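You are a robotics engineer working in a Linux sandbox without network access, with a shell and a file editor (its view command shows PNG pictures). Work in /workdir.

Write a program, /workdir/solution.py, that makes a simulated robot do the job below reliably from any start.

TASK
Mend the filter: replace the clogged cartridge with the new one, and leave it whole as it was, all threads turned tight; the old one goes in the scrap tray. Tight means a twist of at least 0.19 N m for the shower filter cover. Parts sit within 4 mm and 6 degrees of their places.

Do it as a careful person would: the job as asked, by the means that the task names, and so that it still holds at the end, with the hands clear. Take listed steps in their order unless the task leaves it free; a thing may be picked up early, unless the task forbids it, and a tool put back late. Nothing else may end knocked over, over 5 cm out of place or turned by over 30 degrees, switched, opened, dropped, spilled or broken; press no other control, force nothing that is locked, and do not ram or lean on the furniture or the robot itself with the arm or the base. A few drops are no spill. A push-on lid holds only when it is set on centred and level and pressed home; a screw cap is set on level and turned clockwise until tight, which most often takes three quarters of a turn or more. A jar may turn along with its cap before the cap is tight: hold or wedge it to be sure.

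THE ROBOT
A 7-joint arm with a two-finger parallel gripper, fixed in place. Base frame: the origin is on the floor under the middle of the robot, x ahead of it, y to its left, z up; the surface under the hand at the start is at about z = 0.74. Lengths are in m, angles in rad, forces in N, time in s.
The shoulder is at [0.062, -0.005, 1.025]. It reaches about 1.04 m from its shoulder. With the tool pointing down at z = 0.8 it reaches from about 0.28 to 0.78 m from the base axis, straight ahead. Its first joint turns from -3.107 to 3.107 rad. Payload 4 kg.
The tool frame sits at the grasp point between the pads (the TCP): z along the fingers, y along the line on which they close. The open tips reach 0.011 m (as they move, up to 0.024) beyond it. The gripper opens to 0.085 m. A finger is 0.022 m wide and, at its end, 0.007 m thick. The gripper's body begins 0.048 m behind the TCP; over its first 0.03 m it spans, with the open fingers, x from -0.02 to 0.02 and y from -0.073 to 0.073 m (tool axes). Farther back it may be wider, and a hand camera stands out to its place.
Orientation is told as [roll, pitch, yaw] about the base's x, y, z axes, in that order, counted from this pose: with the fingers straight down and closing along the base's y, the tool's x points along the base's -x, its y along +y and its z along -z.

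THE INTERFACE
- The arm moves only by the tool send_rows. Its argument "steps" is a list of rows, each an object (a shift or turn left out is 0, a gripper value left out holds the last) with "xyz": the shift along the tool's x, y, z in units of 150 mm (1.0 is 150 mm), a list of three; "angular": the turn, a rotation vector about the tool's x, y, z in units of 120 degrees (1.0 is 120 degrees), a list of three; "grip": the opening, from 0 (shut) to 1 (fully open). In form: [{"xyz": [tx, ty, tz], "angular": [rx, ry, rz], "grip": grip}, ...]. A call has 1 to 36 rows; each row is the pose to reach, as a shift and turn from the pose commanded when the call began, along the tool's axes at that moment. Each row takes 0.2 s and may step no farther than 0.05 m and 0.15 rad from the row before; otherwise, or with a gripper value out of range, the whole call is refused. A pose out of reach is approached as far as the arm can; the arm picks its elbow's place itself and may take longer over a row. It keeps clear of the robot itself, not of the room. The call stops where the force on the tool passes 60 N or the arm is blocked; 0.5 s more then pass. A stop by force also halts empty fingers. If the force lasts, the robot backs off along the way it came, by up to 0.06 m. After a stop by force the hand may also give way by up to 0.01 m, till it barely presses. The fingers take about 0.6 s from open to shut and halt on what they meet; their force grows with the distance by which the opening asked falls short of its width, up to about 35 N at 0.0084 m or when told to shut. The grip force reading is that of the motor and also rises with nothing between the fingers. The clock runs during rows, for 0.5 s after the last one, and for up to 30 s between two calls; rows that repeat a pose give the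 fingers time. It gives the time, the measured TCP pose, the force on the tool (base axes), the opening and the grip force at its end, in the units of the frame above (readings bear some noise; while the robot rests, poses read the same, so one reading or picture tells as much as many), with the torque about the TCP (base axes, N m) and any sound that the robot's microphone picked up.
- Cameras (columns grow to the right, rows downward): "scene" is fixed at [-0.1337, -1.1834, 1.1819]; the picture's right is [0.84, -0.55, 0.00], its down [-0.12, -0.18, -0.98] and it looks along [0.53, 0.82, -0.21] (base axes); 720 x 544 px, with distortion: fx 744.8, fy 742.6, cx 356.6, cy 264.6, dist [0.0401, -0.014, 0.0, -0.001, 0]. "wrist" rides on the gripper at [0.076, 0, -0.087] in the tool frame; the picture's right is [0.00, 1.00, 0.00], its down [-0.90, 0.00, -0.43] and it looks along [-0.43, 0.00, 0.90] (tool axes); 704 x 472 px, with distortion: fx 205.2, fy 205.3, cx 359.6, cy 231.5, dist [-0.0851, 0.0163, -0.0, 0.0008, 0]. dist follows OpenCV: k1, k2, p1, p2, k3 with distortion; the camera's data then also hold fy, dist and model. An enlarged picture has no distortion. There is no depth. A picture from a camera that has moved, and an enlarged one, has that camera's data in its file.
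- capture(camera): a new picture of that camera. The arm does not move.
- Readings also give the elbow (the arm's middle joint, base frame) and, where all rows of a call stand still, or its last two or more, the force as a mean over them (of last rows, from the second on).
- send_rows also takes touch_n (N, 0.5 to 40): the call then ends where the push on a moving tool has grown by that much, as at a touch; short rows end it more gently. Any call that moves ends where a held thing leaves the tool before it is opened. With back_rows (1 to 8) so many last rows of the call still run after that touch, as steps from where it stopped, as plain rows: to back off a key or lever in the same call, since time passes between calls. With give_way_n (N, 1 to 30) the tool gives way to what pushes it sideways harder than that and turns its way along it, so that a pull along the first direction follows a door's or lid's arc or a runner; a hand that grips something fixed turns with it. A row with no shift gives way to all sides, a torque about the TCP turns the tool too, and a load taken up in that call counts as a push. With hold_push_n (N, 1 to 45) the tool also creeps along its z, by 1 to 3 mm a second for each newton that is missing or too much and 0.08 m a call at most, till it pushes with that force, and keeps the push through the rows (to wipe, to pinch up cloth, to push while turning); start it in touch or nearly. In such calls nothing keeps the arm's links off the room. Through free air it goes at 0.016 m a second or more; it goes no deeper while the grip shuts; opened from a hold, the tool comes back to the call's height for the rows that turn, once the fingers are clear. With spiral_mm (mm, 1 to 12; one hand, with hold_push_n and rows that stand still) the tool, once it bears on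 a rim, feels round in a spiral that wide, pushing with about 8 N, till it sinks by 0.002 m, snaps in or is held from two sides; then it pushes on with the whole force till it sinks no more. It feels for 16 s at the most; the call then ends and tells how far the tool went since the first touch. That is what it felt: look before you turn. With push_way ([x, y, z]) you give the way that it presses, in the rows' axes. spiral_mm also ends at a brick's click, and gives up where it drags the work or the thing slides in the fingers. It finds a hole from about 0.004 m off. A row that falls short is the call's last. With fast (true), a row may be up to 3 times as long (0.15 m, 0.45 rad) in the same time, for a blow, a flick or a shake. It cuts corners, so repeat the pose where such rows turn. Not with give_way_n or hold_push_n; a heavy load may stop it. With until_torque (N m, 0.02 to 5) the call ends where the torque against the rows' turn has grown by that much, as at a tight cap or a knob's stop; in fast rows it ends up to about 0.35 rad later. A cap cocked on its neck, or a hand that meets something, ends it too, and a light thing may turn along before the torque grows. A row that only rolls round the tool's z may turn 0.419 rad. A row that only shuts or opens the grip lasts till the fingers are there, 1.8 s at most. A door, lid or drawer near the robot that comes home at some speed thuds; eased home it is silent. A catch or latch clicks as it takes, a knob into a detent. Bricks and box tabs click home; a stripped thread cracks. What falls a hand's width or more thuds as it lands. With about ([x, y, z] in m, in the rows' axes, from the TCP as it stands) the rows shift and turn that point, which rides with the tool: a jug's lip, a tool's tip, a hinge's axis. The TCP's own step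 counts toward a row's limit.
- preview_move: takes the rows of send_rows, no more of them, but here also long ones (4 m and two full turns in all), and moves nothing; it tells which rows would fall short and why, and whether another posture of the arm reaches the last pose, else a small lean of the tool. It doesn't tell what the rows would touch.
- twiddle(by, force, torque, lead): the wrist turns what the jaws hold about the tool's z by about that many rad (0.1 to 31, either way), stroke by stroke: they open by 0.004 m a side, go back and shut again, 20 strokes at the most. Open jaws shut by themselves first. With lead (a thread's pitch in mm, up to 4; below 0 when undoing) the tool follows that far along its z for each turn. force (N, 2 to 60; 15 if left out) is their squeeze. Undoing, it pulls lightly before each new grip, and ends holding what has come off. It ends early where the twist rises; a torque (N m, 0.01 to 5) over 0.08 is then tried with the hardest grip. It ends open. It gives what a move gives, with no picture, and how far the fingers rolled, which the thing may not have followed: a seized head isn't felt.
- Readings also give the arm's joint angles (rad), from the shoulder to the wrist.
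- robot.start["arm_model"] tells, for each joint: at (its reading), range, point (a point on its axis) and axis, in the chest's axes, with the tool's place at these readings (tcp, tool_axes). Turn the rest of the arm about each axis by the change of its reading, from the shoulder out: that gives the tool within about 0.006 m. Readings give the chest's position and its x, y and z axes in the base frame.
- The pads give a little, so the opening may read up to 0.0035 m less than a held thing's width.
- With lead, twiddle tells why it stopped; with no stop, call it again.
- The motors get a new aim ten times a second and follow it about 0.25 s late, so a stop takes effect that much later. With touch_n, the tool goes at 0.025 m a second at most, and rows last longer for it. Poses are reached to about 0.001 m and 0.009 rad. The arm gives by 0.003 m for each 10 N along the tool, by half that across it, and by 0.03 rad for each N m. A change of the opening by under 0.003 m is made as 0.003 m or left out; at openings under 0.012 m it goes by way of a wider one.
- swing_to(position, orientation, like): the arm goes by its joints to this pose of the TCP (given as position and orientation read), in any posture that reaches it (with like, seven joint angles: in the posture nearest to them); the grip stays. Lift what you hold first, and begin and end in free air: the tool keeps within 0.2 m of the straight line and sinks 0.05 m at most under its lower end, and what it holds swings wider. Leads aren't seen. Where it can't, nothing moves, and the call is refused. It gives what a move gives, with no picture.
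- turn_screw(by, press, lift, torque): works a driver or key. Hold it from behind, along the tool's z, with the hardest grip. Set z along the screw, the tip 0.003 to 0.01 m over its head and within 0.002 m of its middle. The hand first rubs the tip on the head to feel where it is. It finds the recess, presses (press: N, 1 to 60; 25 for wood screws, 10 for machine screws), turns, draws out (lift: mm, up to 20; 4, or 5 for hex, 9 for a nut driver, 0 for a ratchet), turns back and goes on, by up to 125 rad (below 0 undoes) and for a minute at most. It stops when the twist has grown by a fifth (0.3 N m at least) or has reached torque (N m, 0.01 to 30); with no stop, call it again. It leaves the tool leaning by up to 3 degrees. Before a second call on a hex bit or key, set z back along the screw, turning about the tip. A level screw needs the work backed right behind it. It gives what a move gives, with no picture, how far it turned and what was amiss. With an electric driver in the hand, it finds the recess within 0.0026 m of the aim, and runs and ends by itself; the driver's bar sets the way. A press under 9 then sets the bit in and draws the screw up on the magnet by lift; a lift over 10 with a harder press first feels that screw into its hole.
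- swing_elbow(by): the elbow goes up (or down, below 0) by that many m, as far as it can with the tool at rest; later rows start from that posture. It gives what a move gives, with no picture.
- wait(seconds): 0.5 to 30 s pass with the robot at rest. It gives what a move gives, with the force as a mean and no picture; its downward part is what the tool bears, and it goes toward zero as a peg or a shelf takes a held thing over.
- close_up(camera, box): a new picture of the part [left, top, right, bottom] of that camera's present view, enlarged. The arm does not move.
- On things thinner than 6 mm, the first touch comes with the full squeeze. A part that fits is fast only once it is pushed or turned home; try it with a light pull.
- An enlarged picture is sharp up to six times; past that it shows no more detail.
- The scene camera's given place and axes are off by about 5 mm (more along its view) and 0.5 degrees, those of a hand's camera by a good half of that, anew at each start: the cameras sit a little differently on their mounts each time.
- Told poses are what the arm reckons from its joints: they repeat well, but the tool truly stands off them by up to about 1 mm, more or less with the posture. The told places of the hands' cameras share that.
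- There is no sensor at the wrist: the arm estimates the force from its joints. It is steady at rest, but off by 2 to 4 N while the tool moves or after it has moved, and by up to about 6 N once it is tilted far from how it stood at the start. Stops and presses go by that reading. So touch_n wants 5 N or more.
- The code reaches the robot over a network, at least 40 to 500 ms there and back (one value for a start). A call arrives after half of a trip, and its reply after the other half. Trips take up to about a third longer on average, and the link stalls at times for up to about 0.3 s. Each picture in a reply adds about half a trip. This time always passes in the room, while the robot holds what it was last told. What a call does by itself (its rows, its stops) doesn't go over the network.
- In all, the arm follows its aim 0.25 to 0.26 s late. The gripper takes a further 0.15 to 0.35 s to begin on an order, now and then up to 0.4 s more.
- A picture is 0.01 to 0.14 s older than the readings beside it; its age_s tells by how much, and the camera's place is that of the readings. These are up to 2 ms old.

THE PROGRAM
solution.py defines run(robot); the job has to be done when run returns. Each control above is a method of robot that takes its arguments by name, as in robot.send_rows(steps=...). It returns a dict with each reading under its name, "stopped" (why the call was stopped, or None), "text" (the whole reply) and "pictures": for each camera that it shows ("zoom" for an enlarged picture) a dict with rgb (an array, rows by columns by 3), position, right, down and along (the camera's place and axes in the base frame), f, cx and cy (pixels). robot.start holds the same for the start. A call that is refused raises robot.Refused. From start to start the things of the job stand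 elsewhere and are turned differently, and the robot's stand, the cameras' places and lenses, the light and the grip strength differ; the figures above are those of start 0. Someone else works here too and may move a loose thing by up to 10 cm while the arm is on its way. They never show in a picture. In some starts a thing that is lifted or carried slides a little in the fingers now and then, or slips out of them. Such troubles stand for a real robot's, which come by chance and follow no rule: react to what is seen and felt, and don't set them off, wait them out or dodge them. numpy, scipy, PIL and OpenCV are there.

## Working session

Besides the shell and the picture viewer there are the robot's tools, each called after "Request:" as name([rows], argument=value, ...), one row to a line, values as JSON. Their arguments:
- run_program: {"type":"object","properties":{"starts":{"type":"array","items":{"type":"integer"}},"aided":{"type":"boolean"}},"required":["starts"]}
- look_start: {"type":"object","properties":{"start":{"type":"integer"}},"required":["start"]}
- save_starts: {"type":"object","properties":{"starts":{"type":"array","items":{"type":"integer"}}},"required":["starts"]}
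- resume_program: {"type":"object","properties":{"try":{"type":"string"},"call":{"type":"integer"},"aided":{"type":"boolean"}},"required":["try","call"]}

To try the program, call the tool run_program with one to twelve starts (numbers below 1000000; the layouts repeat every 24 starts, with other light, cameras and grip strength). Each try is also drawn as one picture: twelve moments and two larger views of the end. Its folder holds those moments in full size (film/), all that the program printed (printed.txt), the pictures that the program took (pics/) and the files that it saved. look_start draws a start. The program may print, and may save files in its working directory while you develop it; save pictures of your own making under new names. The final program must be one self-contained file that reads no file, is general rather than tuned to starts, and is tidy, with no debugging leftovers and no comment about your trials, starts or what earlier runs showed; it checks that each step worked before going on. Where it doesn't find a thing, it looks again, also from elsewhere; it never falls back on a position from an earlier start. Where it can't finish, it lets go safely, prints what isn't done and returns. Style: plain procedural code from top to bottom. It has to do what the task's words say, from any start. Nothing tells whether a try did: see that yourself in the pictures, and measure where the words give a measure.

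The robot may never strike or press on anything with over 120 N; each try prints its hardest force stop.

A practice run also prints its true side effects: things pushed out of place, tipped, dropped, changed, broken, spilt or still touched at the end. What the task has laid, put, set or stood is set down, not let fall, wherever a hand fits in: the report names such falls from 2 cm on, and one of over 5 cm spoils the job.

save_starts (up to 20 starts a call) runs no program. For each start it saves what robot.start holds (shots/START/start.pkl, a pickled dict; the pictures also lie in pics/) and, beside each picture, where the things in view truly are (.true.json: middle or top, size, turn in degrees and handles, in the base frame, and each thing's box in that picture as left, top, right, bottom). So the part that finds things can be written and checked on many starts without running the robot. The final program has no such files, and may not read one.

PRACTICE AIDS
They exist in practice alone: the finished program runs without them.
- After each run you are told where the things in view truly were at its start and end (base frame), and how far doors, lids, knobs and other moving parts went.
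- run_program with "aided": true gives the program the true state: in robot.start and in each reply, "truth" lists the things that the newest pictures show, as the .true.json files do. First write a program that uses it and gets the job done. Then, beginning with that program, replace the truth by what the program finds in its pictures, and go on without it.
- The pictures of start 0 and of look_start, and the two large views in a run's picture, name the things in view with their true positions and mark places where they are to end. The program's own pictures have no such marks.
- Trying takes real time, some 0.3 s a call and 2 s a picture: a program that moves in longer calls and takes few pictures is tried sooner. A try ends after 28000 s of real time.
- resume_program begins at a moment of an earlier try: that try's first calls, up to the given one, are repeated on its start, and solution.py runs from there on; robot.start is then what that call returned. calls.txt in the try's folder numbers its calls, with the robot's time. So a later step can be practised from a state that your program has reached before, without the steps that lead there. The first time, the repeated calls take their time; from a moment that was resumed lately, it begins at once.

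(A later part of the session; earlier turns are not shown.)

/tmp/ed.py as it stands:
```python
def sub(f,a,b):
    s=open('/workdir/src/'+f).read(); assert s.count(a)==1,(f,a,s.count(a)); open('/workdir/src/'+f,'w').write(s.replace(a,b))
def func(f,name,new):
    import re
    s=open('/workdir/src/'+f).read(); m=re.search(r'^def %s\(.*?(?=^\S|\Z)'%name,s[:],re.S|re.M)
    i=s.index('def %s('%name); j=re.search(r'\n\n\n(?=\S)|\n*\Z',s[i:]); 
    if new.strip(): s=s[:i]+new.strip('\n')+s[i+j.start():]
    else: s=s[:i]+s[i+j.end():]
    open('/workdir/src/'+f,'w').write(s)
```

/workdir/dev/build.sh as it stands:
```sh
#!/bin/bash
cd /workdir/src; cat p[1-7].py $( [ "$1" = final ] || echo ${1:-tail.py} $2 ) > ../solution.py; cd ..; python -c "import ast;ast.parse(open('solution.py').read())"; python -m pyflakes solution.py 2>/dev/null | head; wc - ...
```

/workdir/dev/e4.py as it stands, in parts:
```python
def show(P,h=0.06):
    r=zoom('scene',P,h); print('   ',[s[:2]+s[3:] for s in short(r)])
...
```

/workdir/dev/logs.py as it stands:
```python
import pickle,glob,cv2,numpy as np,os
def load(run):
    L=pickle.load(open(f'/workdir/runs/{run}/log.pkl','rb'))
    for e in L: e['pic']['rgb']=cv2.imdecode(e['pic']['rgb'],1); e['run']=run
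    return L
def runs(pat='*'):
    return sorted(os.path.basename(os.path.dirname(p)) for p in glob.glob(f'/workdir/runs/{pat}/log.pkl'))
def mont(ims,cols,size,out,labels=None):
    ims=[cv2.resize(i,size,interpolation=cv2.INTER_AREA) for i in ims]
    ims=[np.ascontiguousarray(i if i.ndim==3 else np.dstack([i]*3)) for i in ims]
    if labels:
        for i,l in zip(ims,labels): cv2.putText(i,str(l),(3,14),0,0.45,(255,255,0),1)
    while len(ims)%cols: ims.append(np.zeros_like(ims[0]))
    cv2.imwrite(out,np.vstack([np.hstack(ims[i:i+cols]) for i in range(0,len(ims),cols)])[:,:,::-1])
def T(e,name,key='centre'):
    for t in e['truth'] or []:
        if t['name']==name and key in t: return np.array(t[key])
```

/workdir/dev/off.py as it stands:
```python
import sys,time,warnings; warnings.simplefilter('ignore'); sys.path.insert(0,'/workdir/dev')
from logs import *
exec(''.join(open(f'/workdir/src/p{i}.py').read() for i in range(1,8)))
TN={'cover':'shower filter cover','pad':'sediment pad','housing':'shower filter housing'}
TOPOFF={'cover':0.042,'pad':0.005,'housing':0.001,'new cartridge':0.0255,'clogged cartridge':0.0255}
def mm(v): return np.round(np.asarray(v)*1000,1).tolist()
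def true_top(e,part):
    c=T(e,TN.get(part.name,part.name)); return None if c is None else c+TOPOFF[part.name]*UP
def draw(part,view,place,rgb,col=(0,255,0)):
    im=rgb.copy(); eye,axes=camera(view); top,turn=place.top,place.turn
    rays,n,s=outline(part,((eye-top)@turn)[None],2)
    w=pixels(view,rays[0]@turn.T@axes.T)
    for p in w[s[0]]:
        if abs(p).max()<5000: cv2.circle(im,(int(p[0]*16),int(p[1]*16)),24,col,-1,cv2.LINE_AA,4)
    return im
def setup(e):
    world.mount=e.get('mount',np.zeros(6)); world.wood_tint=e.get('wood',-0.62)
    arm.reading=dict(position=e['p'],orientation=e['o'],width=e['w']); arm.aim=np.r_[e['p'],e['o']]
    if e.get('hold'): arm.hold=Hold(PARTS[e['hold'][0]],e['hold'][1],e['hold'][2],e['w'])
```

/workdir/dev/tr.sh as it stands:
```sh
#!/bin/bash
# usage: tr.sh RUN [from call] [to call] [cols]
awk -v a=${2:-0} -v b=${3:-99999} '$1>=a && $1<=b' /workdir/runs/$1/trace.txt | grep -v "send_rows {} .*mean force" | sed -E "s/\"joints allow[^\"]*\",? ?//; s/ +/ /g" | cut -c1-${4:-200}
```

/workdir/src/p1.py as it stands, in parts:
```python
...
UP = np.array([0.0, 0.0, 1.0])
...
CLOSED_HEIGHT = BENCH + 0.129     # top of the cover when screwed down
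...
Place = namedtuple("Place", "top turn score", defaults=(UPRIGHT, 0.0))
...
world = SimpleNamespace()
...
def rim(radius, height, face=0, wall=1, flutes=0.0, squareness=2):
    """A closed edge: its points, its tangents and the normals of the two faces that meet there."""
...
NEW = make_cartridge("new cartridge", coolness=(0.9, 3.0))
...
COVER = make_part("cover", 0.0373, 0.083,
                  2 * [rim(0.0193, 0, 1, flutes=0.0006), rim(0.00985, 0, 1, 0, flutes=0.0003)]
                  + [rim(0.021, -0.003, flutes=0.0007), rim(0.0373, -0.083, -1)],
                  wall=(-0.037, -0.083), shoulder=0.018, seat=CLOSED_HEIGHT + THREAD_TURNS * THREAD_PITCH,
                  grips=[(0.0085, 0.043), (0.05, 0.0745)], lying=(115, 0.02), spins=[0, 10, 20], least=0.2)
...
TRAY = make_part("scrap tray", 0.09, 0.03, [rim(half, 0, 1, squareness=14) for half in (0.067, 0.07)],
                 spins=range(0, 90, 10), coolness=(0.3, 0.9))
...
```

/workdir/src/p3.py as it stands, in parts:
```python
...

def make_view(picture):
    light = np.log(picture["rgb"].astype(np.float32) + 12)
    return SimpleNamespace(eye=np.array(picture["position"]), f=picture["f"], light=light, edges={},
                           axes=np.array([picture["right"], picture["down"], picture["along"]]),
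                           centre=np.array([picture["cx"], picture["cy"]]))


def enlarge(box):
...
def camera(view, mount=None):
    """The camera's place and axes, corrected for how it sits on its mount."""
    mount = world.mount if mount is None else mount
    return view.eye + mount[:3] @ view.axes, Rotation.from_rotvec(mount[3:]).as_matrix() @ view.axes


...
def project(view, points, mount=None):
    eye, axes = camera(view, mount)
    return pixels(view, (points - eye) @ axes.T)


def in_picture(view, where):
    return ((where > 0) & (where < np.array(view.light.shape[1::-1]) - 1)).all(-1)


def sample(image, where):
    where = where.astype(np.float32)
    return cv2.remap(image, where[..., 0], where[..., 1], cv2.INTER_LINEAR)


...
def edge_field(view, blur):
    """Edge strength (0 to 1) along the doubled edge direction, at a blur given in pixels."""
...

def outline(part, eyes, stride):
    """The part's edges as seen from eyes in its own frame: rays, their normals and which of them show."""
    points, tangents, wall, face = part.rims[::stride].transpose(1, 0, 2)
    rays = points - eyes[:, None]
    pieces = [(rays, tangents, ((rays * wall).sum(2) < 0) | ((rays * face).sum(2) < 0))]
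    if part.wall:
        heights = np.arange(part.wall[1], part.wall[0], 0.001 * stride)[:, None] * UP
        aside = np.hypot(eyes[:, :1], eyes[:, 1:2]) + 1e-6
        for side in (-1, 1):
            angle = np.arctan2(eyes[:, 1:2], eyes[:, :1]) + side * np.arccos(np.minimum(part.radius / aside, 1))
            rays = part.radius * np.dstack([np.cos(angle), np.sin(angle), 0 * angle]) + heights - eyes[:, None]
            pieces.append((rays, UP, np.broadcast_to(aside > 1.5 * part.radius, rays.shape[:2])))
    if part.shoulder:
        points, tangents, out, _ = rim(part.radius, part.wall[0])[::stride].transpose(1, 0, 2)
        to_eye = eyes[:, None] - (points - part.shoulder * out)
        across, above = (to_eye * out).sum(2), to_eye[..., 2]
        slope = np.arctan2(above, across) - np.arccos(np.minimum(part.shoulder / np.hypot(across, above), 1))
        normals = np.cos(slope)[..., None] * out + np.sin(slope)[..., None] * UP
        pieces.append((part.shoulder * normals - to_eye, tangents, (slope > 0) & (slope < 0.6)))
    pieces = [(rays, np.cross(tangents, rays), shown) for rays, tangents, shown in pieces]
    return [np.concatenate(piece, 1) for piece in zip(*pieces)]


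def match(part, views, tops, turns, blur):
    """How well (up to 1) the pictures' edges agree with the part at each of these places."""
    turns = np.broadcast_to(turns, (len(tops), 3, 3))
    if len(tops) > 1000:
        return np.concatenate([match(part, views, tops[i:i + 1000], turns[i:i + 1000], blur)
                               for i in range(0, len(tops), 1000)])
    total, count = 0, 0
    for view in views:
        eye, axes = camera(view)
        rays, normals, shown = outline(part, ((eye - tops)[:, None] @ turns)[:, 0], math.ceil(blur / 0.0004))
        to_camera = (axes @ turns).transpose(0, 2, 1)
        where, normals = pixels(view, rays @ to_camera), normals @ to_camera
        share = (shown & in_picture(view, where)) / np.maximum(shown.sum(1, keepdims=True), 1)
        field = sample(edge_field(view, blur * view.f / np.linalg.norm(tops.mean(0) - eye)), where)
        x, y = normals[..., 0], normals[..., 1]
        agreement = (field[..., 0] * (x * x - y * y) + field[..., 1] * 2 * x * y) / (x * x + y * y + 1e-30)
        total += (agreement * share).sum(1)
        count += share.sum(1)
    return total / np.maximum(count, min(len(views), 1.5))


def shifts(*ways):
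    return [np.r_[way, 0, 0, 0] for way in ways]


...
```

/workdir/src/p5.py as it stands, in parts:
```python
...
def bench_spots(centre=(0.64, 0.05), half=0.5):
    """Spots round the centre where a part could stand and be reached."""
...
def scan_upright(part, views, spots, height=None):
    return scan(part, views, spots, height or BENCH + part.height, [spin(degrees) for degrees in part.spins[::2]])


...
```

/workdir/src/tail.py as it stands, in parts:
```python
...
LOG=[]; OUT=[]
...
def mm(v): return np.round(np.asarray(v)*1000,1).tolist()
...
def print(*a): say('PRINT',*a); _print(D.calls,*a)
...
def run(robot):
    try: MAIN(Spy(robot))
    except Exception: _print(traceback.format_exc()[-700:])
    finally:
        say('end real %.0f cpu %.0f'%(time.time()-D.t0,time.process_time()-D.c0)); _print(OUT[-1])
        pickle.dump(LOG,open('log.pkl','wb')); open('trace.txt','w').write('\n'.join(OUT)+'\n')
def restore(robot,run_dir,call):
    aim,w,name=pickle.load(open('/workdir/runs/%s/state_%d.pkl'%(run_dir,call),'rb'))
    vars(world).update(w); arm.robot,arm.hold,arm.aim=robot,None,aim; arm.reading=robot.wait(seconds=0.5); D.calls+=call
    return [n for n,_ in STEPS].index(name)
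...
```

Request:
run_program(starts=[0,4,2], aided=true)

```text
start 0: the program ran to its end; ended at 60 s after 23 calls; force stops 0; side effects: none; picture: runs/023_start0/film.png
truly, at the start (base frame, m): new cartridge middle [0.517, -0.099, 0.773], turned 66.0 degrees; shower filter cover middle [0.615, -0.05, 0.827], turned -90.0 degrees; scrap tray top [0.62, 0.27, 0.744], turned -90.0 degrees; scrap tray middle [0.62, 0.27, 0.755], turned -90.0 degrees
truly, at the end (base frame, m): new cartridge middle [0.517, -0.099, 0.773], turned 66.0 degrees; shower filter cover middle [0.615, -0.05, 0.827], turned -90.0 degrees; scrap tray top [0.62, 0.27, 0.744], turned -90.0 degrees; shower filter housing middle [0.615, -0.05, 0.772], turned -90.0 degrees; leaflet middle [0.738, -0.337, 0.873], turned -92.0 degrees; scrap tray middle [0.62, 0.27, 0.755], turned -90.0 degrees
    ~~~~^^^^^^^^^^^^
  File "solution.py", line 1190, in run
    if not attempt(name, step):
           ~~~~~~~^^^^^^^^^^^^
  File "solution.py", line 1256, in attempt
    say('==',name,'real %.0f cpu %.0f'%(time.time()-D.t0,time.process_time()-D.c0)); pickle.dump((arm.aim,{k:v for k,v in vars(world).items() if k!='sweep_lines'},name),open('state_%d.pkl'%D.calls,'wb')); return _at(name,step)
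                                                                                     ~~~~~~~~~~~^^^^^^^^^^^^^^^^^^^^^^^^^^^^^^^^^^^^^^^^^^^^^^^^^^^^^^^^^^^^^^^^^^^^^^^^^^^^^^^^^^^^^^^^^^^^^^^^^^^^^^^^^^^
_pickle.PicklingError: Can't pickle <class '<run_path>.Place'>: import of module '<run_path>' failed

 23   60.0 end real 100 cpu 40

start 4: the program ran to its end; ended at 67 s after 23 calls; force stops 0; side effects: none; picture: runs/023_start4/film.png
truly, at the start (base frame, m): new cartridge middle [0.77, 0.113, 0.773], turned 159.0 degrees; shower filter cover middle [0.565, 0.0, 0.827], turned -90.0 degrees; scrap tray top [0.57, 0.32, 0.744], turned -90.0 degrees; leaflet middle [0.721, -0.275, 0.873], turned -90.0 degrees; shower filter housing middle [0.565, 0.0, 0.772], turned -90.0 degrees
truly, at the end (base frame, m): new cartridge middle [0.77, 0.113, 0.773], turned 159.0 degrees; shower filter cover middle [0.565, 0.0, 0.827], turned -90.0 degrees; scrap tray top [0.57, 0.32, 0.744], turned -90.0 degrees; shower filter housing middle [0.565, 0.0, 0.772], turned -90.0 degrees; leaflet middle [0.721, -0.275, 0.873], turned -90.0 degrees; scrap tray middle [0.57, 0.32, 0.755], turned -90.0 degrees
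    ~~~~^^^^^^^^^^^^
  File "solution.py", line 1190, in run
    if not attempt(name, step):
           ~~~~~~~^^^^^^^^^^^^
  File "solution.py", line 1256, in attempt
    say('==',name,'real %.0f cpu %.0f'%(time.time()-D.t0,time.process_time()-D.c0)); pickle.dump((arm.aim,{k:v for k,v in vars(world).items() if k!='sweep_lines'},name),open('state_%d.pkl'%D.calls,'wb')); return _at(name,step)
                                                                                     ~~~~~~~~~~~^^^^^^^^^^^^^^^^^^^^^^^^^^^^^^^^^^^^^^^^^^^^^^^^^^^^^^^^^^^^^^^^^^^^^^^^^^^^^^^^^^^^^^^^^^^^^^^^^^^^^^^^^^^
_pickle.PicklingError: Can't pickle <class '<run_path>.Place'>: import of module '<run_path>' failed

 23   66.3 end real 109 cpu 40

start 2: the program ran to its end; ended at 68 s after 23 calls; force stops 0; side effects: none; picture: runs/023_start2/film.png
truly, at the start (base frame, m): new cartridge middle [0.73, -0.298, 0.773], turned -86.0 degrees; shower filter cover middle [0.715, -0.1, 0.827], turned -90.0 degrees; scrap tray top [0.72, 0.22, 0.744], turned -90.0 degrees; shower filter housing middle [0.715, -0.1, 0.772], turned -90.0 degrees; scrap tray middle [0.72, 0.22, 0.755], turned -90.0 degrees
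truly, at the end (base frame, m): new cartridge middle [0.73, -0.298, 0.773], turned -86.0 degrees; shower filter cover middle [0.715, -0.1, 0.827], turned -90.0 degrees; scrap tray top [0.72, 0.22, 0.744], turned -90.0 degrees; shower filter housing middle [0.715, -0.1, 0.772], turned -90.0 degrees; leaflet middle [0.875, -0.367, 0.873], turned -90.0 degrees; scrap tray middle [0.72, 0.22, 0.755], turned -90.0 degrees
    ~~~~^^^^^^^^^^^^
  File "solution.py", line 1190, in run
    if not attempt(name, step):
           ~~~~~~~^^^^^^^^^^^^
  File "solution.py", line 1256, in attempt
    say('==',name,'real %.0f cpu %.0f'%(time.time()-D.t0,time.process_time()-D.c0)); pickle.dump((arm.aim,{k:v for k,v in vars(world).items() if k!='sweep_lines'},name),open('state_%d.pkl'%D.calls,'wb')); return _at(name,step)
                                                                                     ~~~~~~~~~~~^^^^^^^^^^^^^^^^^^^^^^^^^^^^^^^^^^^^^^^^^^^^^^^^^^^^^^^^^^^^^^^^^^^^^^^^^^^^^^^^^^^^^^^^^^^^^^^^^^^^^^^^^^^
_pickle.PicklingError: Can't pickle <class '<run_path>.Place'>: import of module '<run_path>' failed

 23   66.8 end real 109 cpu 40
```

```bash
cd /workdir/src; cat > /tmp/e1.py <<'E'
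exec(open('/tmp/ed.py').read())
sub('tail.py',"{k:v for k,v in vars(world).items() if k!='sweep_lines'}","{k:(v if k!='places' else {n:tuple(p) for n,p in v.items()}) for k,v in vars(world).items() if k not in('sweep_lines','lens')}")
sub('tail.py',"vars(world).update(w);","vars(world).update(w); world.places={n:Place(*p) for n,p in w['places'].items()}; world.lens=pickle.load(open('/workdir/runs/%s/lens.pkl'%run_dir,'rb'));")
sub('tail.py',"pickle.dump(LOG,","pickle.dump(dict(world.lens),open('lens.pkl','wb')); pickle.dump(LOG,")
func('p3.py','outline','''
def outline(part, eyes, stride):
    """The part's edges as seen from eyes in its own frame: rays, tangents and which of them show."""
    points, tangents, wall, face = part.rims[::stride].transpose(1, 0, 2)
    faces_eye = [eyes @ normals.T > (points * normals).sum(1) for normals in (wall, face)]
    pieces = [(points - eyes[:, None], tangents, faces_eye[0] | faces_eye[1])]
    if part.wall:
        heights = np.arange(part.wall[1], part.wall[0], 0.001 * stride)[:, None] * UP
        aside = np.hypot(eyes[:, :1], eyes[:, 1:2]) + 1e-6
        for side in (-1, 1):
            angle = np.arctan2(eyes[:, 1:2], eyes[:, :1]) + side * np.arccos(np.minimum(part.radius / aside, 1))
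            rays = part.radius * np.dstack([np.cos(angle), np.sin(angle), 0 * angle]) - eyes[:, None] + heights
            pieces.append((rays, 0 * heights + UP, np.broadcast_to(aside > 1.5 * part.radius, rays.shape[:2])))
    if part.shoulder:
        points, tangents, out, _ = rim(part.radius, part.wall[0])[::stride].transpose(1, 0, 2)
        to_eye = eyes[:, None] - (points - part.shoulder * out)
        across, above = np.einsum("npk,pk->np", to_eye, out), to_eye[..., 2]
        slope = np.arctan2(above, across) - np.arccos(np.minimum(part.shoulder / np.hypot(across, above), 1))
        normals = np.cos(slope)[..., None] * out + np.sin(slope)[..., None] * UP
        pieces.append((part.shoulder * normals - to_eye, tangents, (slope > 0) & (slope < 0.6)))
    rays, tangents, shown = zip(*pieces)
    return np.concatenate(rays, 1, dtype=np.float32), np.concatenate(tangents, dtype=np.float32), np.concatenate(shown, 1)
''')
func('p3.py','match','''
def match(part, views, tops, turns, blur):
    """How well (up to 1) the pictures' edges agree with the part at each of these places."""
    turns = np.broadcast_to(turns, (len(tops), 3, 3))
    if len(tops) > 300:
        return np.concatenate([match(part, views, tops[i:i + 300], turns[i:i + 300], blur)
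                               for i in range(0, len(tops), 300)])
    total, count = 0, 0
    for view in views:
        eye, axes = camera(view)
        rays, tangents, shown = outline(part, ((eye - tops)[:, None] @ turns)[:, 0], math.ceil(blur / 0.0004))
        to_camera = (axes @ turns).astype(np.float32)
        x, y, z = (to_camera @ rays.transpose(0, 2, 1)).transpose(1, 0, 2)
        along_x, along_y, along_z = (to_camera @ tangents.T).transpose(1, 0, 2)
        where = pixels(view, x, y, z)
        share = shown & in_picture(view, where)
        field = sample(edge_field(view, blur * view.f / np.linalg.norm(tops.mean(0) - eye)), where)
        u, v = along_y * z - along_z * y, along_z * x - along_x * z
        agreement = (field[..., 0] * (u * u - v * v) + field[..., 1] * 2 * u * v) / (u * u + v * v + 1e-30)
        length = np.maximum(shown.sum(1), 1)
        total += (agreement * share).sum(1) / length
        count += share.sum(1) / length
    return total / np.maximum(count, min(len(views), 1.5))
''')
func('p3.py','pixels','''
def pixels(view, x, y, z):
    """The columns and rows at which rays in the camera's axes show."""
    scale = view.f / np.maximum(z, 1e-3)
    return x * scale + view.cx, y * scale + view.cy
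''')
sub('p3.py','pixels(view, (points - eye) @ axes.T)','np.array(pixels(view, *np.moveaxis((points - eye) @ axes.T, -1, 0)))')
func('p3.py','in_picture','''
def in_picture(view, where):
    (column, row), (height, width) = where, view.light.shape[:2]
    return (column > 0) & (column < width - 1) & (row > 0) & (row < height - 1)
''')
func('p3.py','sample','''
def sample(image, where):
    return cv2.remap(image, *(np.asarray(index, np.float32) for index in where), cv2.INTER_LINEAR)
''')
func('p3.py','make_view','''
def make_view(picture):
    return SimpleNamespace(eye=np.array(picture["position"]),
                           axes=np.array([picture["right"], picture["down"], picture["along"]]),
                           f=float(picture["f"]), cx=float(picture["cx"]), cy=float(picture["cy"]),
                           light=np.log(picture["rgb"].astype(np.float32) + 12), edges={})
''')
E
python /tmp/e1.py && ../dev/build.sh; cd ..; sed -i 's/w=pixels(view,rays\[0\]@turn.T@axes.T)/w=np.array(pixels(view,*(rays[0]@turn.T@axes.T).T)).T/' dev/off.py; cat > /tmp/t.py <<'E'
exec(open('dev/off.py').read())
L=load('023_start0'); setup(L[0]); V=[make_view(e['pic']) for e in L[:4]]; world.fixtures=None; world.front=0.4; world.wood_tint=-0.62
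for part,h in((COVER,CLOSED_HEIGHT),(NEW,None),(TRAY,None)):
    t=time.time(); P=scan_upright(part,V,bench_spots(),h); print([(mm(p.top),round(float(p.score),2)) for p in P],time.time()-t)
E
python /tmp/t.py
```

```text
1277 solution.py
[([612.0, -49.9, 869.0], 0.35), ([760.8, -369.0, 869.0], 0.12), ([679.0, -327.0, 869.0], 0.12)] 4.927629470825195
[([513.9, -98.7, 799.0], 0.57), ([513.9, -98.8, 799.0], 0.57)] 1.128749132156372
[([617.8, 270.5, 770.0], 0.55), ([625.4, 253.8, 770.0], 0.33), ([617.8, 291.1, 770.0], 0.29), ([608.1, 253.8, 770.0], 0.28)] 6.026260852813721
```

Request:
run_program(starts=[0,4,2], aided=true)

```text
start 0: the program ran to its end; ended at 403 s after 320 calls; force stops 0; side effects: sf housing was pushed out of place; picture: runs/024_start0/film.png
truly, at the start (base frame, m): new cartridge middle [0.517, -0.099, 0.773], turned 66.0 degrees; shower filter cover middle [0.615, -0.05, 0.827], turned -90.0 degrees; scrap tray top [0.62, 0.27, 0.744], turned -90.0 degrees; scrap tray middle [0.62, 0.27, 0.755], turned -90.0 degrees
truly, at the end (base frame, m): new cartridge middle [0.517, -0.099, 0.773], turned 66.0 degrees; shower filter cover middle [0.722, 0.054, 0.825], turned -94.0 degrees; shower filter housing middle [0.722, 0.054, 0.766], turned -88.0 degrees; scrap tray middle [0.62, 0.27, 0.755], turned -90.0 degrees; leaflet middle [0.738, -0.337, 0.873], turned -92.0 degrees
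104 Trying to set the cover aside: the cover did not come down to its place.
113 While freeing the hand: the cover did not come down to its place.
122 While freeing the hand: the cover did not come down to its place.
166 Trying to set the cover aside: the arm cannot reach there.
204 Trying to set the cover aside: the arm cannot reach there.
242 Trying to set the cover aside: the arm cannot reach there.
280 Trying to set the cover aside: the arm cannot reach there.
318 Trying to set the cover aside: the arm cannot reach there.
320 Not done: set the cover aside, set the pad aside, put the clogged cartridge in the tray, fit the new cartridge, fit the pad, set the cover on, screw the cover tight.
320  402.5 end real 482 cpu 70

start 4: the program ran to its end; ended at 931 s after 567 calls; force stops 0; side effects: none; picture: runs/024_start4/film.png
truly, at the start (base frame, m): new cartridge middle [0.77, 0.113, 0.773], turned 159.0 degrees; shower filter cover middle [0.565, 0.0, 0.827], turned -90.0 degrees; scrap tray top [0.57, 0.32, 0.744], turned -90.0 degrees; leaflet middle [0.721, -0.275, 0.873], turned -90.0 degrees; shower filter housing middle [0.565, 0.0, 0.772], turned -90.0 degrees
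truly, at the end (base frame, m): shower filter cover middle [0.565, 0.0, 0.827], turned 13.0 degrees; clogged cartridge middle [0.57, 0.32, 0.777], turned -88.0 degrees; scrap tray top [0.57, 0.32, 0.744], turned -90.0 degrees; shower filter housing middle [0.565, 0.0, 0.772], turned -94.0 degrees; scrap tray middle [0.57, 0.32, 0.755], turned -90.0 degrees
260 Trying to fit the new cartridge: the new cartridge did not come down to its place.
348 Trying to fit the pad: the pad slipped out of the fingers.
498 Trying to screw the cover tight: the cover has not run down its thread.
566 The cover is tightened with 0.52 N m.
567 The filter is mended.
567  930.8 end real 1008 cpu 71

start 2: the program ran to its end; ended at 1021 s after 490 calls; force stops 0; side effects: scrap tray was pushed out of place; picture: runs/024_start2/film.png
truly, at the start (base frame, m): new cartridge middle [0.73, -0.298, 0.773], turned -86.0 degrees; shower filter cover middle [0.715, -0.1, 0.827], turned -90.0 degrees; scrap tray top [0.72, 0.22, 0.744], turned -90.0 degrees; shower filter housing middle [0.715, -0.1, 0.772], turned -90.0 degrees; scrap tray middle [0.72, 0.22, 0.755], turned -90.0 degrees
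truly, at the end (base frame, m): shower filter cover middle [0.715, -0.1, 0.827], turned -50.0 degrees; clogged cartridge middle [0.683, 0.336, 0.777], turned -169.0 degrees; scrap tray top [0.689, 0.344, 0.744], turned -58.0 degrees; shower filter housing middle [0.715, -0.1, 0.772], turned -94.0 degrees
489 The cover is tightened with 0.65 N m.
490 The filter is mended.
490 1020.8 end real 1075 cpu 99
```

```bash
cd /workdir; dev/tr.sh 024_start0 20 104 170; echo; dev/tr.sh 024_start2 160 490 150 | grep -v "touch excess\|touch_n"
```

```text
 23 43.4 calib cover [614.3, -49.3, 869.0] tilt 0.0 sc 0.28 err [-0.7, 0.7, 0.0] true tilt 0 mount [3.8, -1.0, -1.1, -0.5, 0.0, -2.6]
 23 43.4 == unscrew the cover real 58 cpu 15
 33 57.8 fit cover [614.4, -48.3, 872.5] tilt 0.0 sc 0.48 err [-0.6, 1.7, 3.5] true tilt 0
 63 124.5 fit cover [614.6, -48.3, 874.9] tilt 0.0 sc 0.46 err [-0.4, 1.7, 2.9] true tilt 0
 77 158.4 == set the cover aside real 183 cpu 19
 87 171.2 fit cover [614.7, -48.2, 876.6] tilt 0.0 sc 0.46 err [-0.3, 1.8, 3.6] true tilt 0
 88 171.2 grip cover [614.7, -48.2, 881.1] [-0.0, 0.0, -90.0] lean 0
 97 186.4 gauge cover [612.9, -47.0, 934.1] tilt 1.0 sc 0.42 err [-0.9, 2.7, 4.1] true tilt 0 off [0.9, -1.2, 4.6] lean -1.1 w 0.0439
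 99 192.1 carried [719.3, 55.7, 823.0] [720.6, 54.9, 865.6] [0.0, -1.0, -90.0]
100 192.1 gauge cover [719.1, 54.7, 871.1] tilt 0.3 sc 0.47 err [-0.7, 2.8, 3.1] true tilt 1 off [0.6, -1.4, 4.8] lean -1.2 w 0.0439
104 197.5 send_rows {'touch_n': 5} [0.7223, 0.0551, 0.8675] [0.007, -0.019, -1.573] F [-1.1, -0.8, -2.7] T [0.16, -0.11, 0.06] w 0.0439 ["stopped in row 3: the force on t
104 199.0 touch excess 39.7
104 199.0 PRINT Trying to set the cover aside: the cover did not come down to its place.

163 366.8 gauge pad [713.3, -100.9, 870.5] tilt 0.2 sc 0.60 err [-0.7, 0.0, -0.5] true tilt 1 off [0.5, -0.2, 12.6] lean -0.0 w 0.0455
165 372.1 carried [639.4, -205.8, 749.5] [639.6, -206.3, 800.1] [0.0, 0.0, -90.0]
166 372.1 gauge pad [638.4, -206.0, 787.7] tilt 0.3 sc 0.60 err [-0.6, -0.1, -0.3] true tilt 1 off [0.6, -0.2, 13.0] lean -0.0 w 0.0455
179 391.9 fit pad [639.4, -206.9, 749.5] tilt 0.3 sc 0.66 err [-0.5, -0.9, -0.5] true tilt 0
179 391.9 == put the clogged cartridge in the tray real 415 cpu 29
189 410.7 fit scrap tray [719.1, 219.1, 768.8] tilt 0.0 sc 0.62 err [-0.9, -0.9]
195 418.9 fit clogged cartridge [715.7, -101.7, 829.9] tilt 0.0 sc 0.54 err [-0.3, -0.7, -0.6] true tilt 0
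196 418.9 grip clogged cartridge [715.7, -101.7, 825.9] [0.0, 0.0, -90.0] lean 0
207 439.4 gauge clogged cartridge [715.1, -100.8, 867.1] tilt 0.4 sc 0.46 err [-0.7, -0.8, -1.4] true tilt 0 off [0.9, -0.4, -3.1] lean -0.0 w 0.0541
210 447.9 carried [719.1, 219.1, 803.0] [719.5, 218.3, 834.6] [0.0, 0.0, -90.0]
214 454.9 carried [683.0, 330.3, 803.0] [682.4, 329.5, 835.9] [0.0, 0.0, -150.0]
217 458.5 carried [681.2, 334.8, 803.0] [680.4, 334.2, 835.9] [0.0, 0.0, -165.0]
219 458.5 gauge clogged cartridge [677.5, 332.6, 842.2] tilt 1.2 sc 0.47 err [-0.9, -1.3, -1.3] true tilt 2 off [-1.5, 0.9, -5.6] lean -0.8 w 0.0541
231 479.3 fit clogged cartridge [682.0, 334.8, 801.3] tilt 0.3 sc 0.55 err [-0.8, -1.1, -1.2] true tilt 0
237 486.4 fit scrap tray [688.1, 342.9, 768.8] tilt 0.0 sc 0.58 err [-0.9, -1.1]
237 486.4 == fit the new cartridge real 508 cpu 37
247 504.1 fit housing [714.7, -101.4, 771.5] tilt 0.0 sc 0.68 err [-0.3, -0.4, -1.5] true tilt 0
253 514.8 fit new cartridge [728.9, -298.8, 798.6] tilt 0.0 sc 0.68 err [-1.1, -0.8, 0.1] true tilt 0
254 514.8 preview short would fall short: row 3 (row 3: joint 4 at its end (1 is at the shoulder); short by 0.007 m and 0.14 rad; another posture of t
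255 514.8 grip new cartridge [726.9, -299.9, 794.4] [0.0, 10.0, -150.0] lean 10
265 537.2 gauge new cartridge [729.8, -299.2, 836.0] tilt 0.6 sc 0.65 err [0.0, -1.0, -1.5] true tilt 0 off [3.3, 0.9, -2.6] lean 9.2 w 0.0535
268 545.0 carried [714.7, -101.4, 831.0] [713.9, -104.3, 862.9] [0.0, 9.0, -90.0]
269 545.0 gauge new cartridge [714.9, -101.4, 865.0] tilt 0.0 sc 0.50 err [-0.1, -0.4, -1.5] true tilt 1 off [3.3, -0.1, -1.6] lean 9.2 w 0.0535
281 563.7 fit new cartridge [714.4, -102.5, 829.7] tilt 0.1 sc 0.61 err [-0.6, -1.4, -0.8] true tilt 0
281 563.7 == fit the pad real 573 cpu 42
291 580.7 fit new cartridge [714.3, -102.5, 829.7] tilt 0.1 sc 0.59 err [-0.7, -1.4, -0.8] true tilt 0
297 587.8 fit pad [639.2, -207.1, 749.4] tilt 0.3 sc 0.64 err [-0.8, -1.1, -0.6] true tilt 0
298 587.8 grip pad [639.1, -207.1, 762.4] [0.0, 0.0, -83.0] lean 0
309 609.7 gauge pad [639.1, -206.8, 787.2] tilt 0.8 sc 0.65 err [-0.8, -0.9, -0.8] true tilt 0 off [0.7, -0.7, 13.3] lean 0.9 w 0.0469
311 614.7 carried [714.3, -102.5, 841.0] [714.5, -103.7, 870.5] [0.0, 1.0, -120.0]
312 614.7 gauge pad [715.6, -102.7, 857.6] tilt 0.7 sc 0.64 err [-0.3, -0.7, -0.4] true tilt 1 off [0.8, 0.0, 12.1] lean 0.0 w 0.0469
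327 636.8 fit pad [714.3, -102.7, 840.4] tilt 0.0 sc 0.70 err [-0.7, -0.7, -0.6] true tilt 0
327 636.8 == set the cover on real 640 cpu 47
337 654.0 fit None
341 662.0 search ['cover [699.1, -75.6, 760.0] tilt 115.7 sc 0.24 err [-42.5, -369.5, -3.8] true tilt 0', 'cover [699.9, -56.9, 902.0] tilt 15.2 sc 0.
347 678.4 fit cover [703.1, -89.3, 761.8] tilt 120.9 sc 0.26 err [-37.2, -380.0, 1.3] true tilt 0
353 687.0 fit None
359 695.7 fit None
367 709.5 search ['cover [759.6, 262.0, 823.0] tilt 0.0 sc 0.41 err [-2.4, 0.0, -1.0] true tilt 0', 'cover [679.4, -265.4, 760.0] tilt 115.0 sc 0.25 e
373 744.7 fit cover [761.3, 261.3, 822.6] tilt 0.0 sc 0.43 err [-0.7, -0.7, -1.4] true tilt 0
379 753.7 fit pad [714.2, -102.9, 840.4] tilt 0.0 sc 0.67 err [-0.8, -0.9, -0.6] true tilt 0
385 762.1 fit cover [761.3, 261.3, 822.0] tilt 0.0 sc 0.46 err [-0.7, -0.7, -2.0] true tilt 0
386 762.1 grip cover [759.3, 260.1, 826.3] [-0.0, 10.0, -150.0] lean 10
396 781.9 gauge cover [761.1, 261.1, 861.8] tilt 0.7 sc 0.37 err [-0.4, -0.8, -1.2] true tilt 0 off [1.2, 0.6, 3.6] lean 9.4 w 0.0429
399 792.2 carried [714.7, -101.4, 875.0] [714.1, -103.2, 936.8] [0.0, 9.0, -90.0]
400 792.2 gauge cover [713.6, -100.7, 932.9] tilt 0.9 sc 0.36 err [-0.3, -1.3, -1.1] true tilt 1 off [1.7, -0.0, 3.9] lean 10.4 w 0.0429
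411 811.9 fit cover [714.0, -101.6, 874.5] tilt 0.2 sc 0.50 err [-0.9, -1.5, -0.5] true tilt 0
411 811.9 == screw the cover tight real 832 cpu 95
421 829.0 fit cover [714.2, -101.5, 874.9] tilt 0.2 sc 0.52 err [-0.8, -1.4, -0.1] true tilt 0
468 979.4 send_rows {'until_torque': 0.3} [0.7144, -0.1009, 0.8729] [0.005, 0.0, -0.569] F [0.6, 0.8, -0.7] T [0.07, -0.08, -0.03] w 0.0429 ['stopped 
477 993.8 fit cover [713.7, -101.0, 868.7] tilt 0.2 sc 0.46 err [-1.3, -0.9, -1.3] true tilt 0
489 1018.1 PRINT The cover is tightened with 0.65 N m.
490 1020.8 PRINT The filter is mended.
490 1020.8 end real 1075 cpu 99
```

```bash
cd /workdir; dev/tr.sh 024_start2 105 160 150 | grep -v "touch excess\|touch_n"; cat > /tmp/v.py <<'E'
exec(open('dev/off.py').read())
L=load('024_start2'); prev={}
for e in L:
    for t in e['truth'] or []:
        if t['name'] in('shower filter cover','scrap tray'):
            c=np.array(t.get('centre',t.get('top')))[:2]
            if t['name'] not in prev or np.abs(prev[t['name']]-c).max()>0.004: print(e['tag'],t['name'],c,t['yaw'],e['p'])
            prev[t['name']]=c
S=[e for e in L if 180<=e['tag']<=220]
mont([e['pic']['rgb'] for e in S],4,(400,270),'/tmp/m.png',[e['tag'] for e in S])
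E
python /tmp/v.py
```

```text
113 278.5 fit cover [714.0, -101.2, 875.1] tilt 0.0 sc 0.52 err [-1.0, -1.2, 0.1] true tilt 0
114 278.5 grip cover [714.0, -101.2, 879.6] [0.0, 0.0, -90.0] lean 0
124 297.6 gauge cover [713.8, -101.0, 933.5] tilt 0.4 sc 0.48 err [-0.3, 0.3, -0.5] true tilt 0 off [0.1, -0.3, 5.1] lean -0.6 w 0.0439
126 304.2 carried [639.4, 34.2, 823.0] [639.6, 34.1, 866.1] [0.0, -1.0, -90.0]
127 304.2 gauge cover [639.8, 34.0, 861.0] tilt 0.5 sc 0.53 err [-0.6, -1.0, -1.0] true tilt 0 off [-0.3, -0.4, 5.3] lean -0.6 w 0.0439
139 322.3 fit cover [639.0, 34.6, 822.7] tilt 0.1 sc 0.45 err [-0.9, -0.4, -1.3] true tilt 0
139 322.3 == set the pad aside real 347 cpu 25
149 339.3 fit pad [714.0, -101.2, 840.4] tilt 0.0 sc 0.63 err [-1.0, -1.2, -0.6] true tilt 0
150 339.3 grip pad [714.0, -101.2, 853.4] [0.0, 0.0, -90.0] lean 0
5 shower filter cover [ 0.715 -0.1  ] -90.0 [0.5793, 0.2611, 1.1099]
5 scrap tray [0.72 0.22] -90.0 [0.5793, 0.2611, 1.1099]
127 shower filter cover [0.64  0.035] -86.0 [0.6402, 0.0343, 0.8662]
186 shower filter cover [0.733 0.016] -76.0 [0.7199, 0.1456, 0.8587]
211 shower filter cover [0.766 0.242] -93.0 [0.7243, 0.2137, 0.852]
211 scrap tray [0.698 0.327] -61.0 [0.7243, 0.2137, 0.852]
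215 shower filter cover [0.762 0.262] -106.0 [0.6808, 0.3292, 0.8361]
215 scrap tray [0.689 0.344] -58.0 [0.6808, 0.3292, 0.8361]
400 shower filter cover [ 0.714 -0.1  ] -46.0 [0.7136, -0.103, 0.9364]
```

View /tmp/m.png

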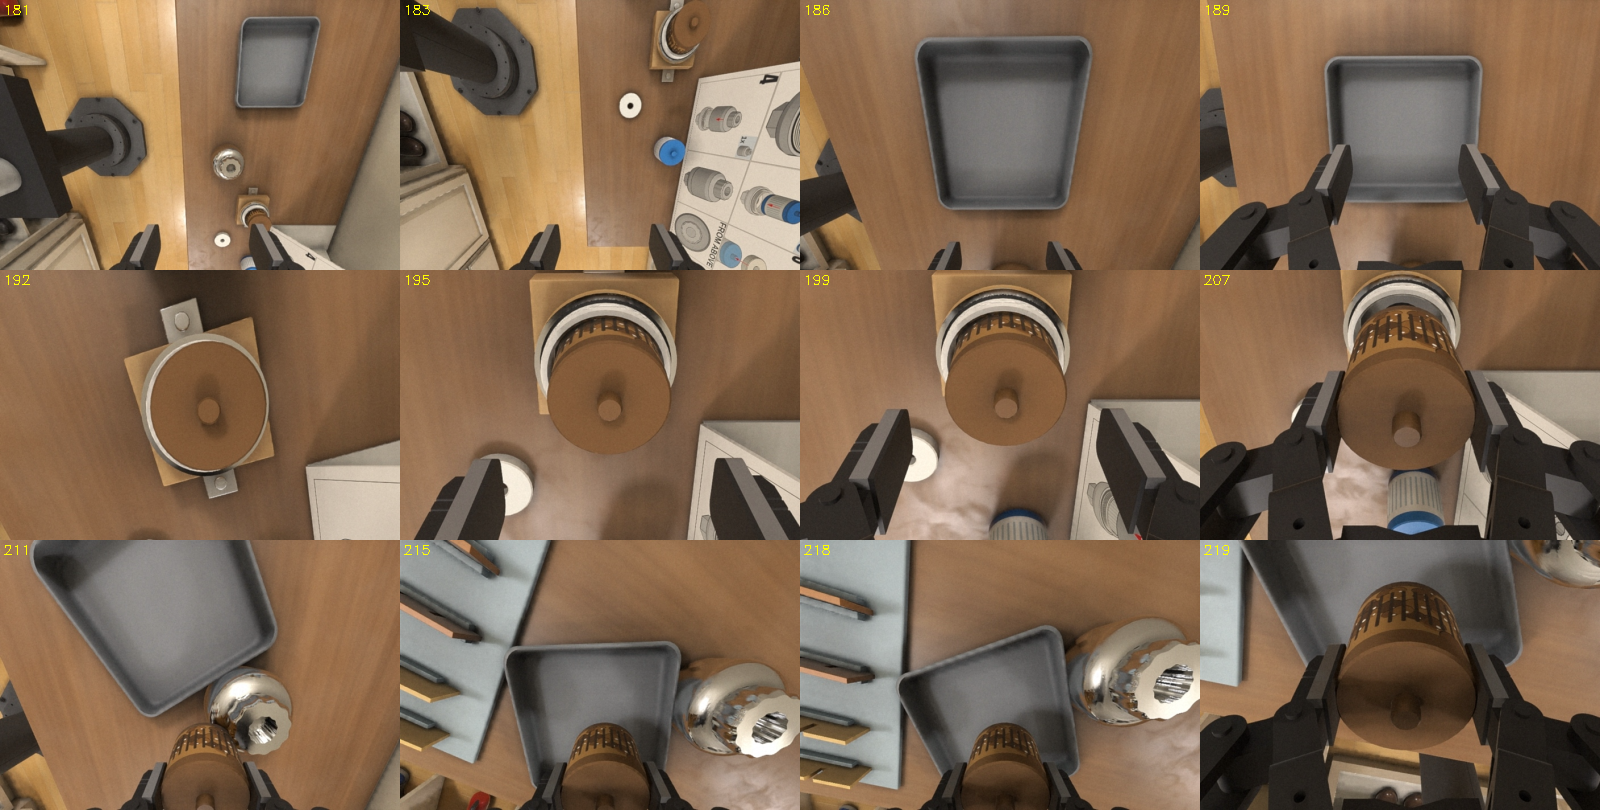

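```bash
cd /workdir; dev/tr.sh 024_start4 23 23 170;  dev/tr.sh 024_start4 228 600 185 | grep -v "^[0-9 .]*carried\|grip " | sed 's/true tilt/tt/; s/stopped in row/row/; s/send_rows//'
```

```text
 23 49.4 calib cover [564.4, 0.5, 869.0] tilt 0.0 sc 0.44 err [-0.6, 0.5, 0.0] true tilt 0 mount [-0.5, 1.2, -0.8, 0.5, -1.2, 3.8]
 23 49.4 == unscrew the cover real 58 cpu 15
236 410.6 fit housing [564.6, 0.3, 772.3] tilt 0.0 sc 0.70 err [-0.4, 0.3, -0.7] tt 0
242 419.0 fit new cartridge [769.4, 113.5, 798.5] tilt 0.0 sc 0.66 err [-0.6, 0.5, 0.0] tt 0
252 433.3 gauge new cartridge [768.1, 114.1, 836.3] tilt 0.4 sc 0.61 err [-1.7, 1.0, -0.2] tt 0 off [-1.5, 0.5, -3.9] lean -9.5 w 0.0536
255 438.5 gauge new cartridge [563.8, -0.7, 867.0] tilt 0.4 sc 0.47 err [-0.2, 1.1, -0.5] tt 0 off [-2.0, -0.5, -3.4] lean -9.2 w 0.0536
258 441.4  {'touch_n': 5} [0.5659, 0.0021, 0.8471] [0.005, -0.162, -1.569] F [0.6, -1.0, -1.8] T [0.33, 0.01, -0.17] w 0.0536 ["row 6: the force on the tool changed 
258 443.3 touch excess 19.7
259 443.3  {'hold_push_n': 8, 'spiral_mm': 4, 'push_way': [0.16129234122838743, -0.004934512803074595, 0.9868943364132057]} [0.5681, 0.0013, 0.839] [-0.018, -0.159, -1.588] F [
260 460.6  {'touch_n': 5} [0.5682, 0.0008, 0.8388] [-0.018, -0.161, -1.586] F [-0.7, -0.3, -0.1] T [0.02, 0.25, -0.19] w 0.0536 ["row 2: the force on the tool change
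260 461.6 PRINT Trying to fit the new cartridge: the new cartridge did not come down to its place.
263 464.7 gauge new cartridge [567.5, -0.8, 867.3] tilt 1.5 sc 0.49 err [-0.9, 0.7, -0.2] tt 2 off [-2.3, -0.7, -3.6] lean -10.3 w 0.0536
266 468.6 gauge new cartridge [700.0, 16.2, 837.1] tilt 0.3 sc 0.58 err [-0.9, 1.2, -0.4] tt 1 off [-2.0, -0.5, -4.1] lean -10.3 w 0.0536
270 472.9  {'touch_n': 5} [0.6995, 0.0157, 0.7948] [-0.002, -0.178, -1.571] F [1.3, -1.5, -0.4] T [0.27, 0.29, -0.05] w 0.0536 ["row 13: the force on the tool change
270 476.1 touch excess 0.2
285 494.8 fit housing [564.9, 0.6, 772.4] tilt 0.0 sc 0.69 err [-1.1, 0.6, -0.6] tt 0
291 502.4 fit new cartridge [698.9, 13.6, 798.8] tilt 0.1 sc 0.70 err [-1.2, 0.7, 0.3] tt 0
301 517.3 gauge new cartridge [698.3, 14.6, 837.1] tilt 0.4 sc 0.60 err [-0.8, 1.4, -0.4] tt 0 off [-1.0, -0.6, -4.1] lean -4.5 w 0.0536
304 521.1 gauge new cartridge [564.8, 1.3, 866.3] tilt 0.5 sc 0.49 err [-0.3, 1.1, -0.2] tt 0 off [-1.4, -0.5, -3.8] lean -4.2 w 0.0536
308 525.3  {'touch_n': 5} [0.5658, 0.0018, 0.827] [0.002, -0.073, -1.567] F [0.3, -0.8, -0.1] T [0.25, 0.06, -0.04] w 0.0536 ["row 12: the force on the tool changed 
308 528.2 touch excess -0.1
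317 536.1 fit new cartridge [565.3, 0.1, 830.4] tilt 0.1 sc 0.58 err [-0.7, 0.1, -0.1] tt 0
317 536.1 == fit the pad real 572 cpu 45
327 548.8 fit new cartridge [565.3, -0.0, 830.5] tilt 0.1 sc 0.61 err [-0.7, -0.0, 0.0] tt 0
333 555.0 fit pad [504.8, 119.6, 749.9] tilt 0.3 sc 0.65 err [-1.2, 0.6, -0.1] tt 0
346 574.3 gauge pad [504.2, 120.5, 787.3] tilt 0.7 sc 0.64 err [-0.8, 1.5, 0.3] tt 0 off [1.3, -0.7, 13.2] lean 0.3 w 0.0473
348 574.3  {} [0.5337, 0.0639, 0.8571] [0.005, 0.002, -1.634] F [1.8, -2.2, -1.1] T [0.46, 0.34, -0.27] w 0.036 ['row 7: the held thing left the tool; the commanded 
348 576.7 carry SETBACK the pad slipped out of the fingers
348 576.7 PRINT Trying to fit the pad: the pad slipped out of the fingers.
359 593.5 search ['pad [528.0, 72.5, 749.5] tilt 0.0 sc 0.74 err [-1.0, 0.5, -0.5] tt 0', 'pad [564.0, 38.3, 859.0] tilt 30.0 sc 0.13 err [37.0, -32.2, 109.7] true tilt 0', 'pad 
365 601.0 fit pad [528.0, 72.8, 749.6] tilt 0.0 sc 0.68 err [-1.0, 0.8, -0.4] tt 0
371 608.7 fit pad [528.1, 73.0, 749.4] tilt 0.0 sc 0.66 err [-0.9, 1.0, -0.6] tt 0
377 613.4 fit new cartridge [565.3, 0.2, 830.3] tilt 0.1 sc 0.59 err [-0.7, 0.2, -0.2] tt 0
383 620.8 fit pad [528.1, 72.7, 748.9] tilt 0.0 sc 0.60 err [-0.9, 0.7, -1.1] tt 0
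394 638.0 gauge pad [526.8, 73.7, 788.8] tilt 0.4 sc 0.63 err [-1.2, 1.6, -0.2] tt 0 off [1.0, -0.8, 11.6] lean 0.3 w 0.0458
398 643.2 gauge pad [564.9, -0.1, 857.8] tilt 0.2 sc 0.63 err [-1.1, 1.9, -0.2] tt 0 off [1.0, -0.9, 11.6] lean 0.3 w 0.0458
400 644.8  {'touch_n': 8} [0.5659, -0.0007, 0.8526] [0.0, 0.002, -1.571] F [0.2, -1.0, 0.4] T [0.19, -0.05, -0.16] w 0.0458 ["row 7: the force on the tool changed by
400 646.8 touch excess -0.0
411 657.3 fit pad [565.6, -0.7, 840.7] tilt 0.2 sc 0.66 err [-0.4, 0.3, -0.3] tt 0
411 657.3 == set the cover on real 690 cpu 55
421 669.6 fit cover [504.9, -134.7, 823.1] tilt 0.1 sc 0.42 err [-0.2, 0.3, -0.9] tt 0
427 674.5 fit pad [565.6, -0.9, 840.7] tilt 0.2 sc 0.62 err [-0.4, 0.1, -0.3] tt 0
433 679.4 fit cover [504.7, -134.8, 823.1] tilt 0.1 sc 0.43 err [-0.3, 0.2, -0.9] tt 0
444 694.6 gauge cover [503.9, -134.8, 861.0] tilt 0.1 sc 0.51 err [-1.2, 0.2, -0.0] tt 0 off [-0.1, -0.6, 4.7] lean 0.2 w 0.0437
447 699.8 gauge cover [564.5, 0.3, 933.9] tilt 0.2 sc 0.46 err [-0.4, 0.4, -0.1] tt 0 off [-0.5, -0.5, 4.4] lean -0.0 w 0.0427
451 704.7  {'touch_n': 5} [0.5653, 0.0003, 0.8799] [-0.003, -0.003, -1.574] F [1.3, -0.8, -0.5] T [0.52, 0.27, -0.08] w 0.0427 ["row 17: the force on the tool change
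451 708.8 touch excess 0.5
460 716.2 fit cover [564.9, 0.5, 874.7] tilt 0.2 sc 0.47 err [-1.2, 0.4, -0.3] tt 0
460 716.2 == screw the cover tight real 755 cpu 64
470 728.0 fit cover [564.8, 0.5, 875.3] tilt 0.2 sc 0.48 err [-1.3, 0.4, 0.3] tt 0
489 776.5  {'until_torque': 0.3} [0.5654, 0.0008, 0.8764] [0.007, 0.0, -2.365] F [0.3, -2.0, -0.3] T [0.35, -0.03, -0.12] w 0.0427 ['row 16: the torque grew by the a
498 791.1 fit cover [564.5, 0.5, 872.0] tilt 0.2 sc 0.47 err [-0.6, 0.4, -1.0] tt 0
498 791.1 PRINT Trying to screw the cover tight: the cover has not run down its thread.
510 805.6 fit cover [564.4, 0.7, 872.4] tilt 0.2 sc 0.47 err [-0.7, 0.5, -0.6] tt 0
541 894.5  {'until_torque': 0.3} [0.5648, 0.0001, 0.8723] [0.009, 0.004, -0.641] F [1.0, -2.3, -0.3] T [0.48, 0.18, -0.2] w 0.0441 ['row 3: the torque grew by the am
550 904.4 fit cover [564.4, 0.5, 868.8] tilt 0.2 sc 0.48 err [-0.7, 0.4, -1.2] tt 0
566 928.6 PRINT The cover is tightened with 0.52 N m.
567 930.8 PRINT The filter is mended.
567 930.8 end real 1008 cpu 71
```

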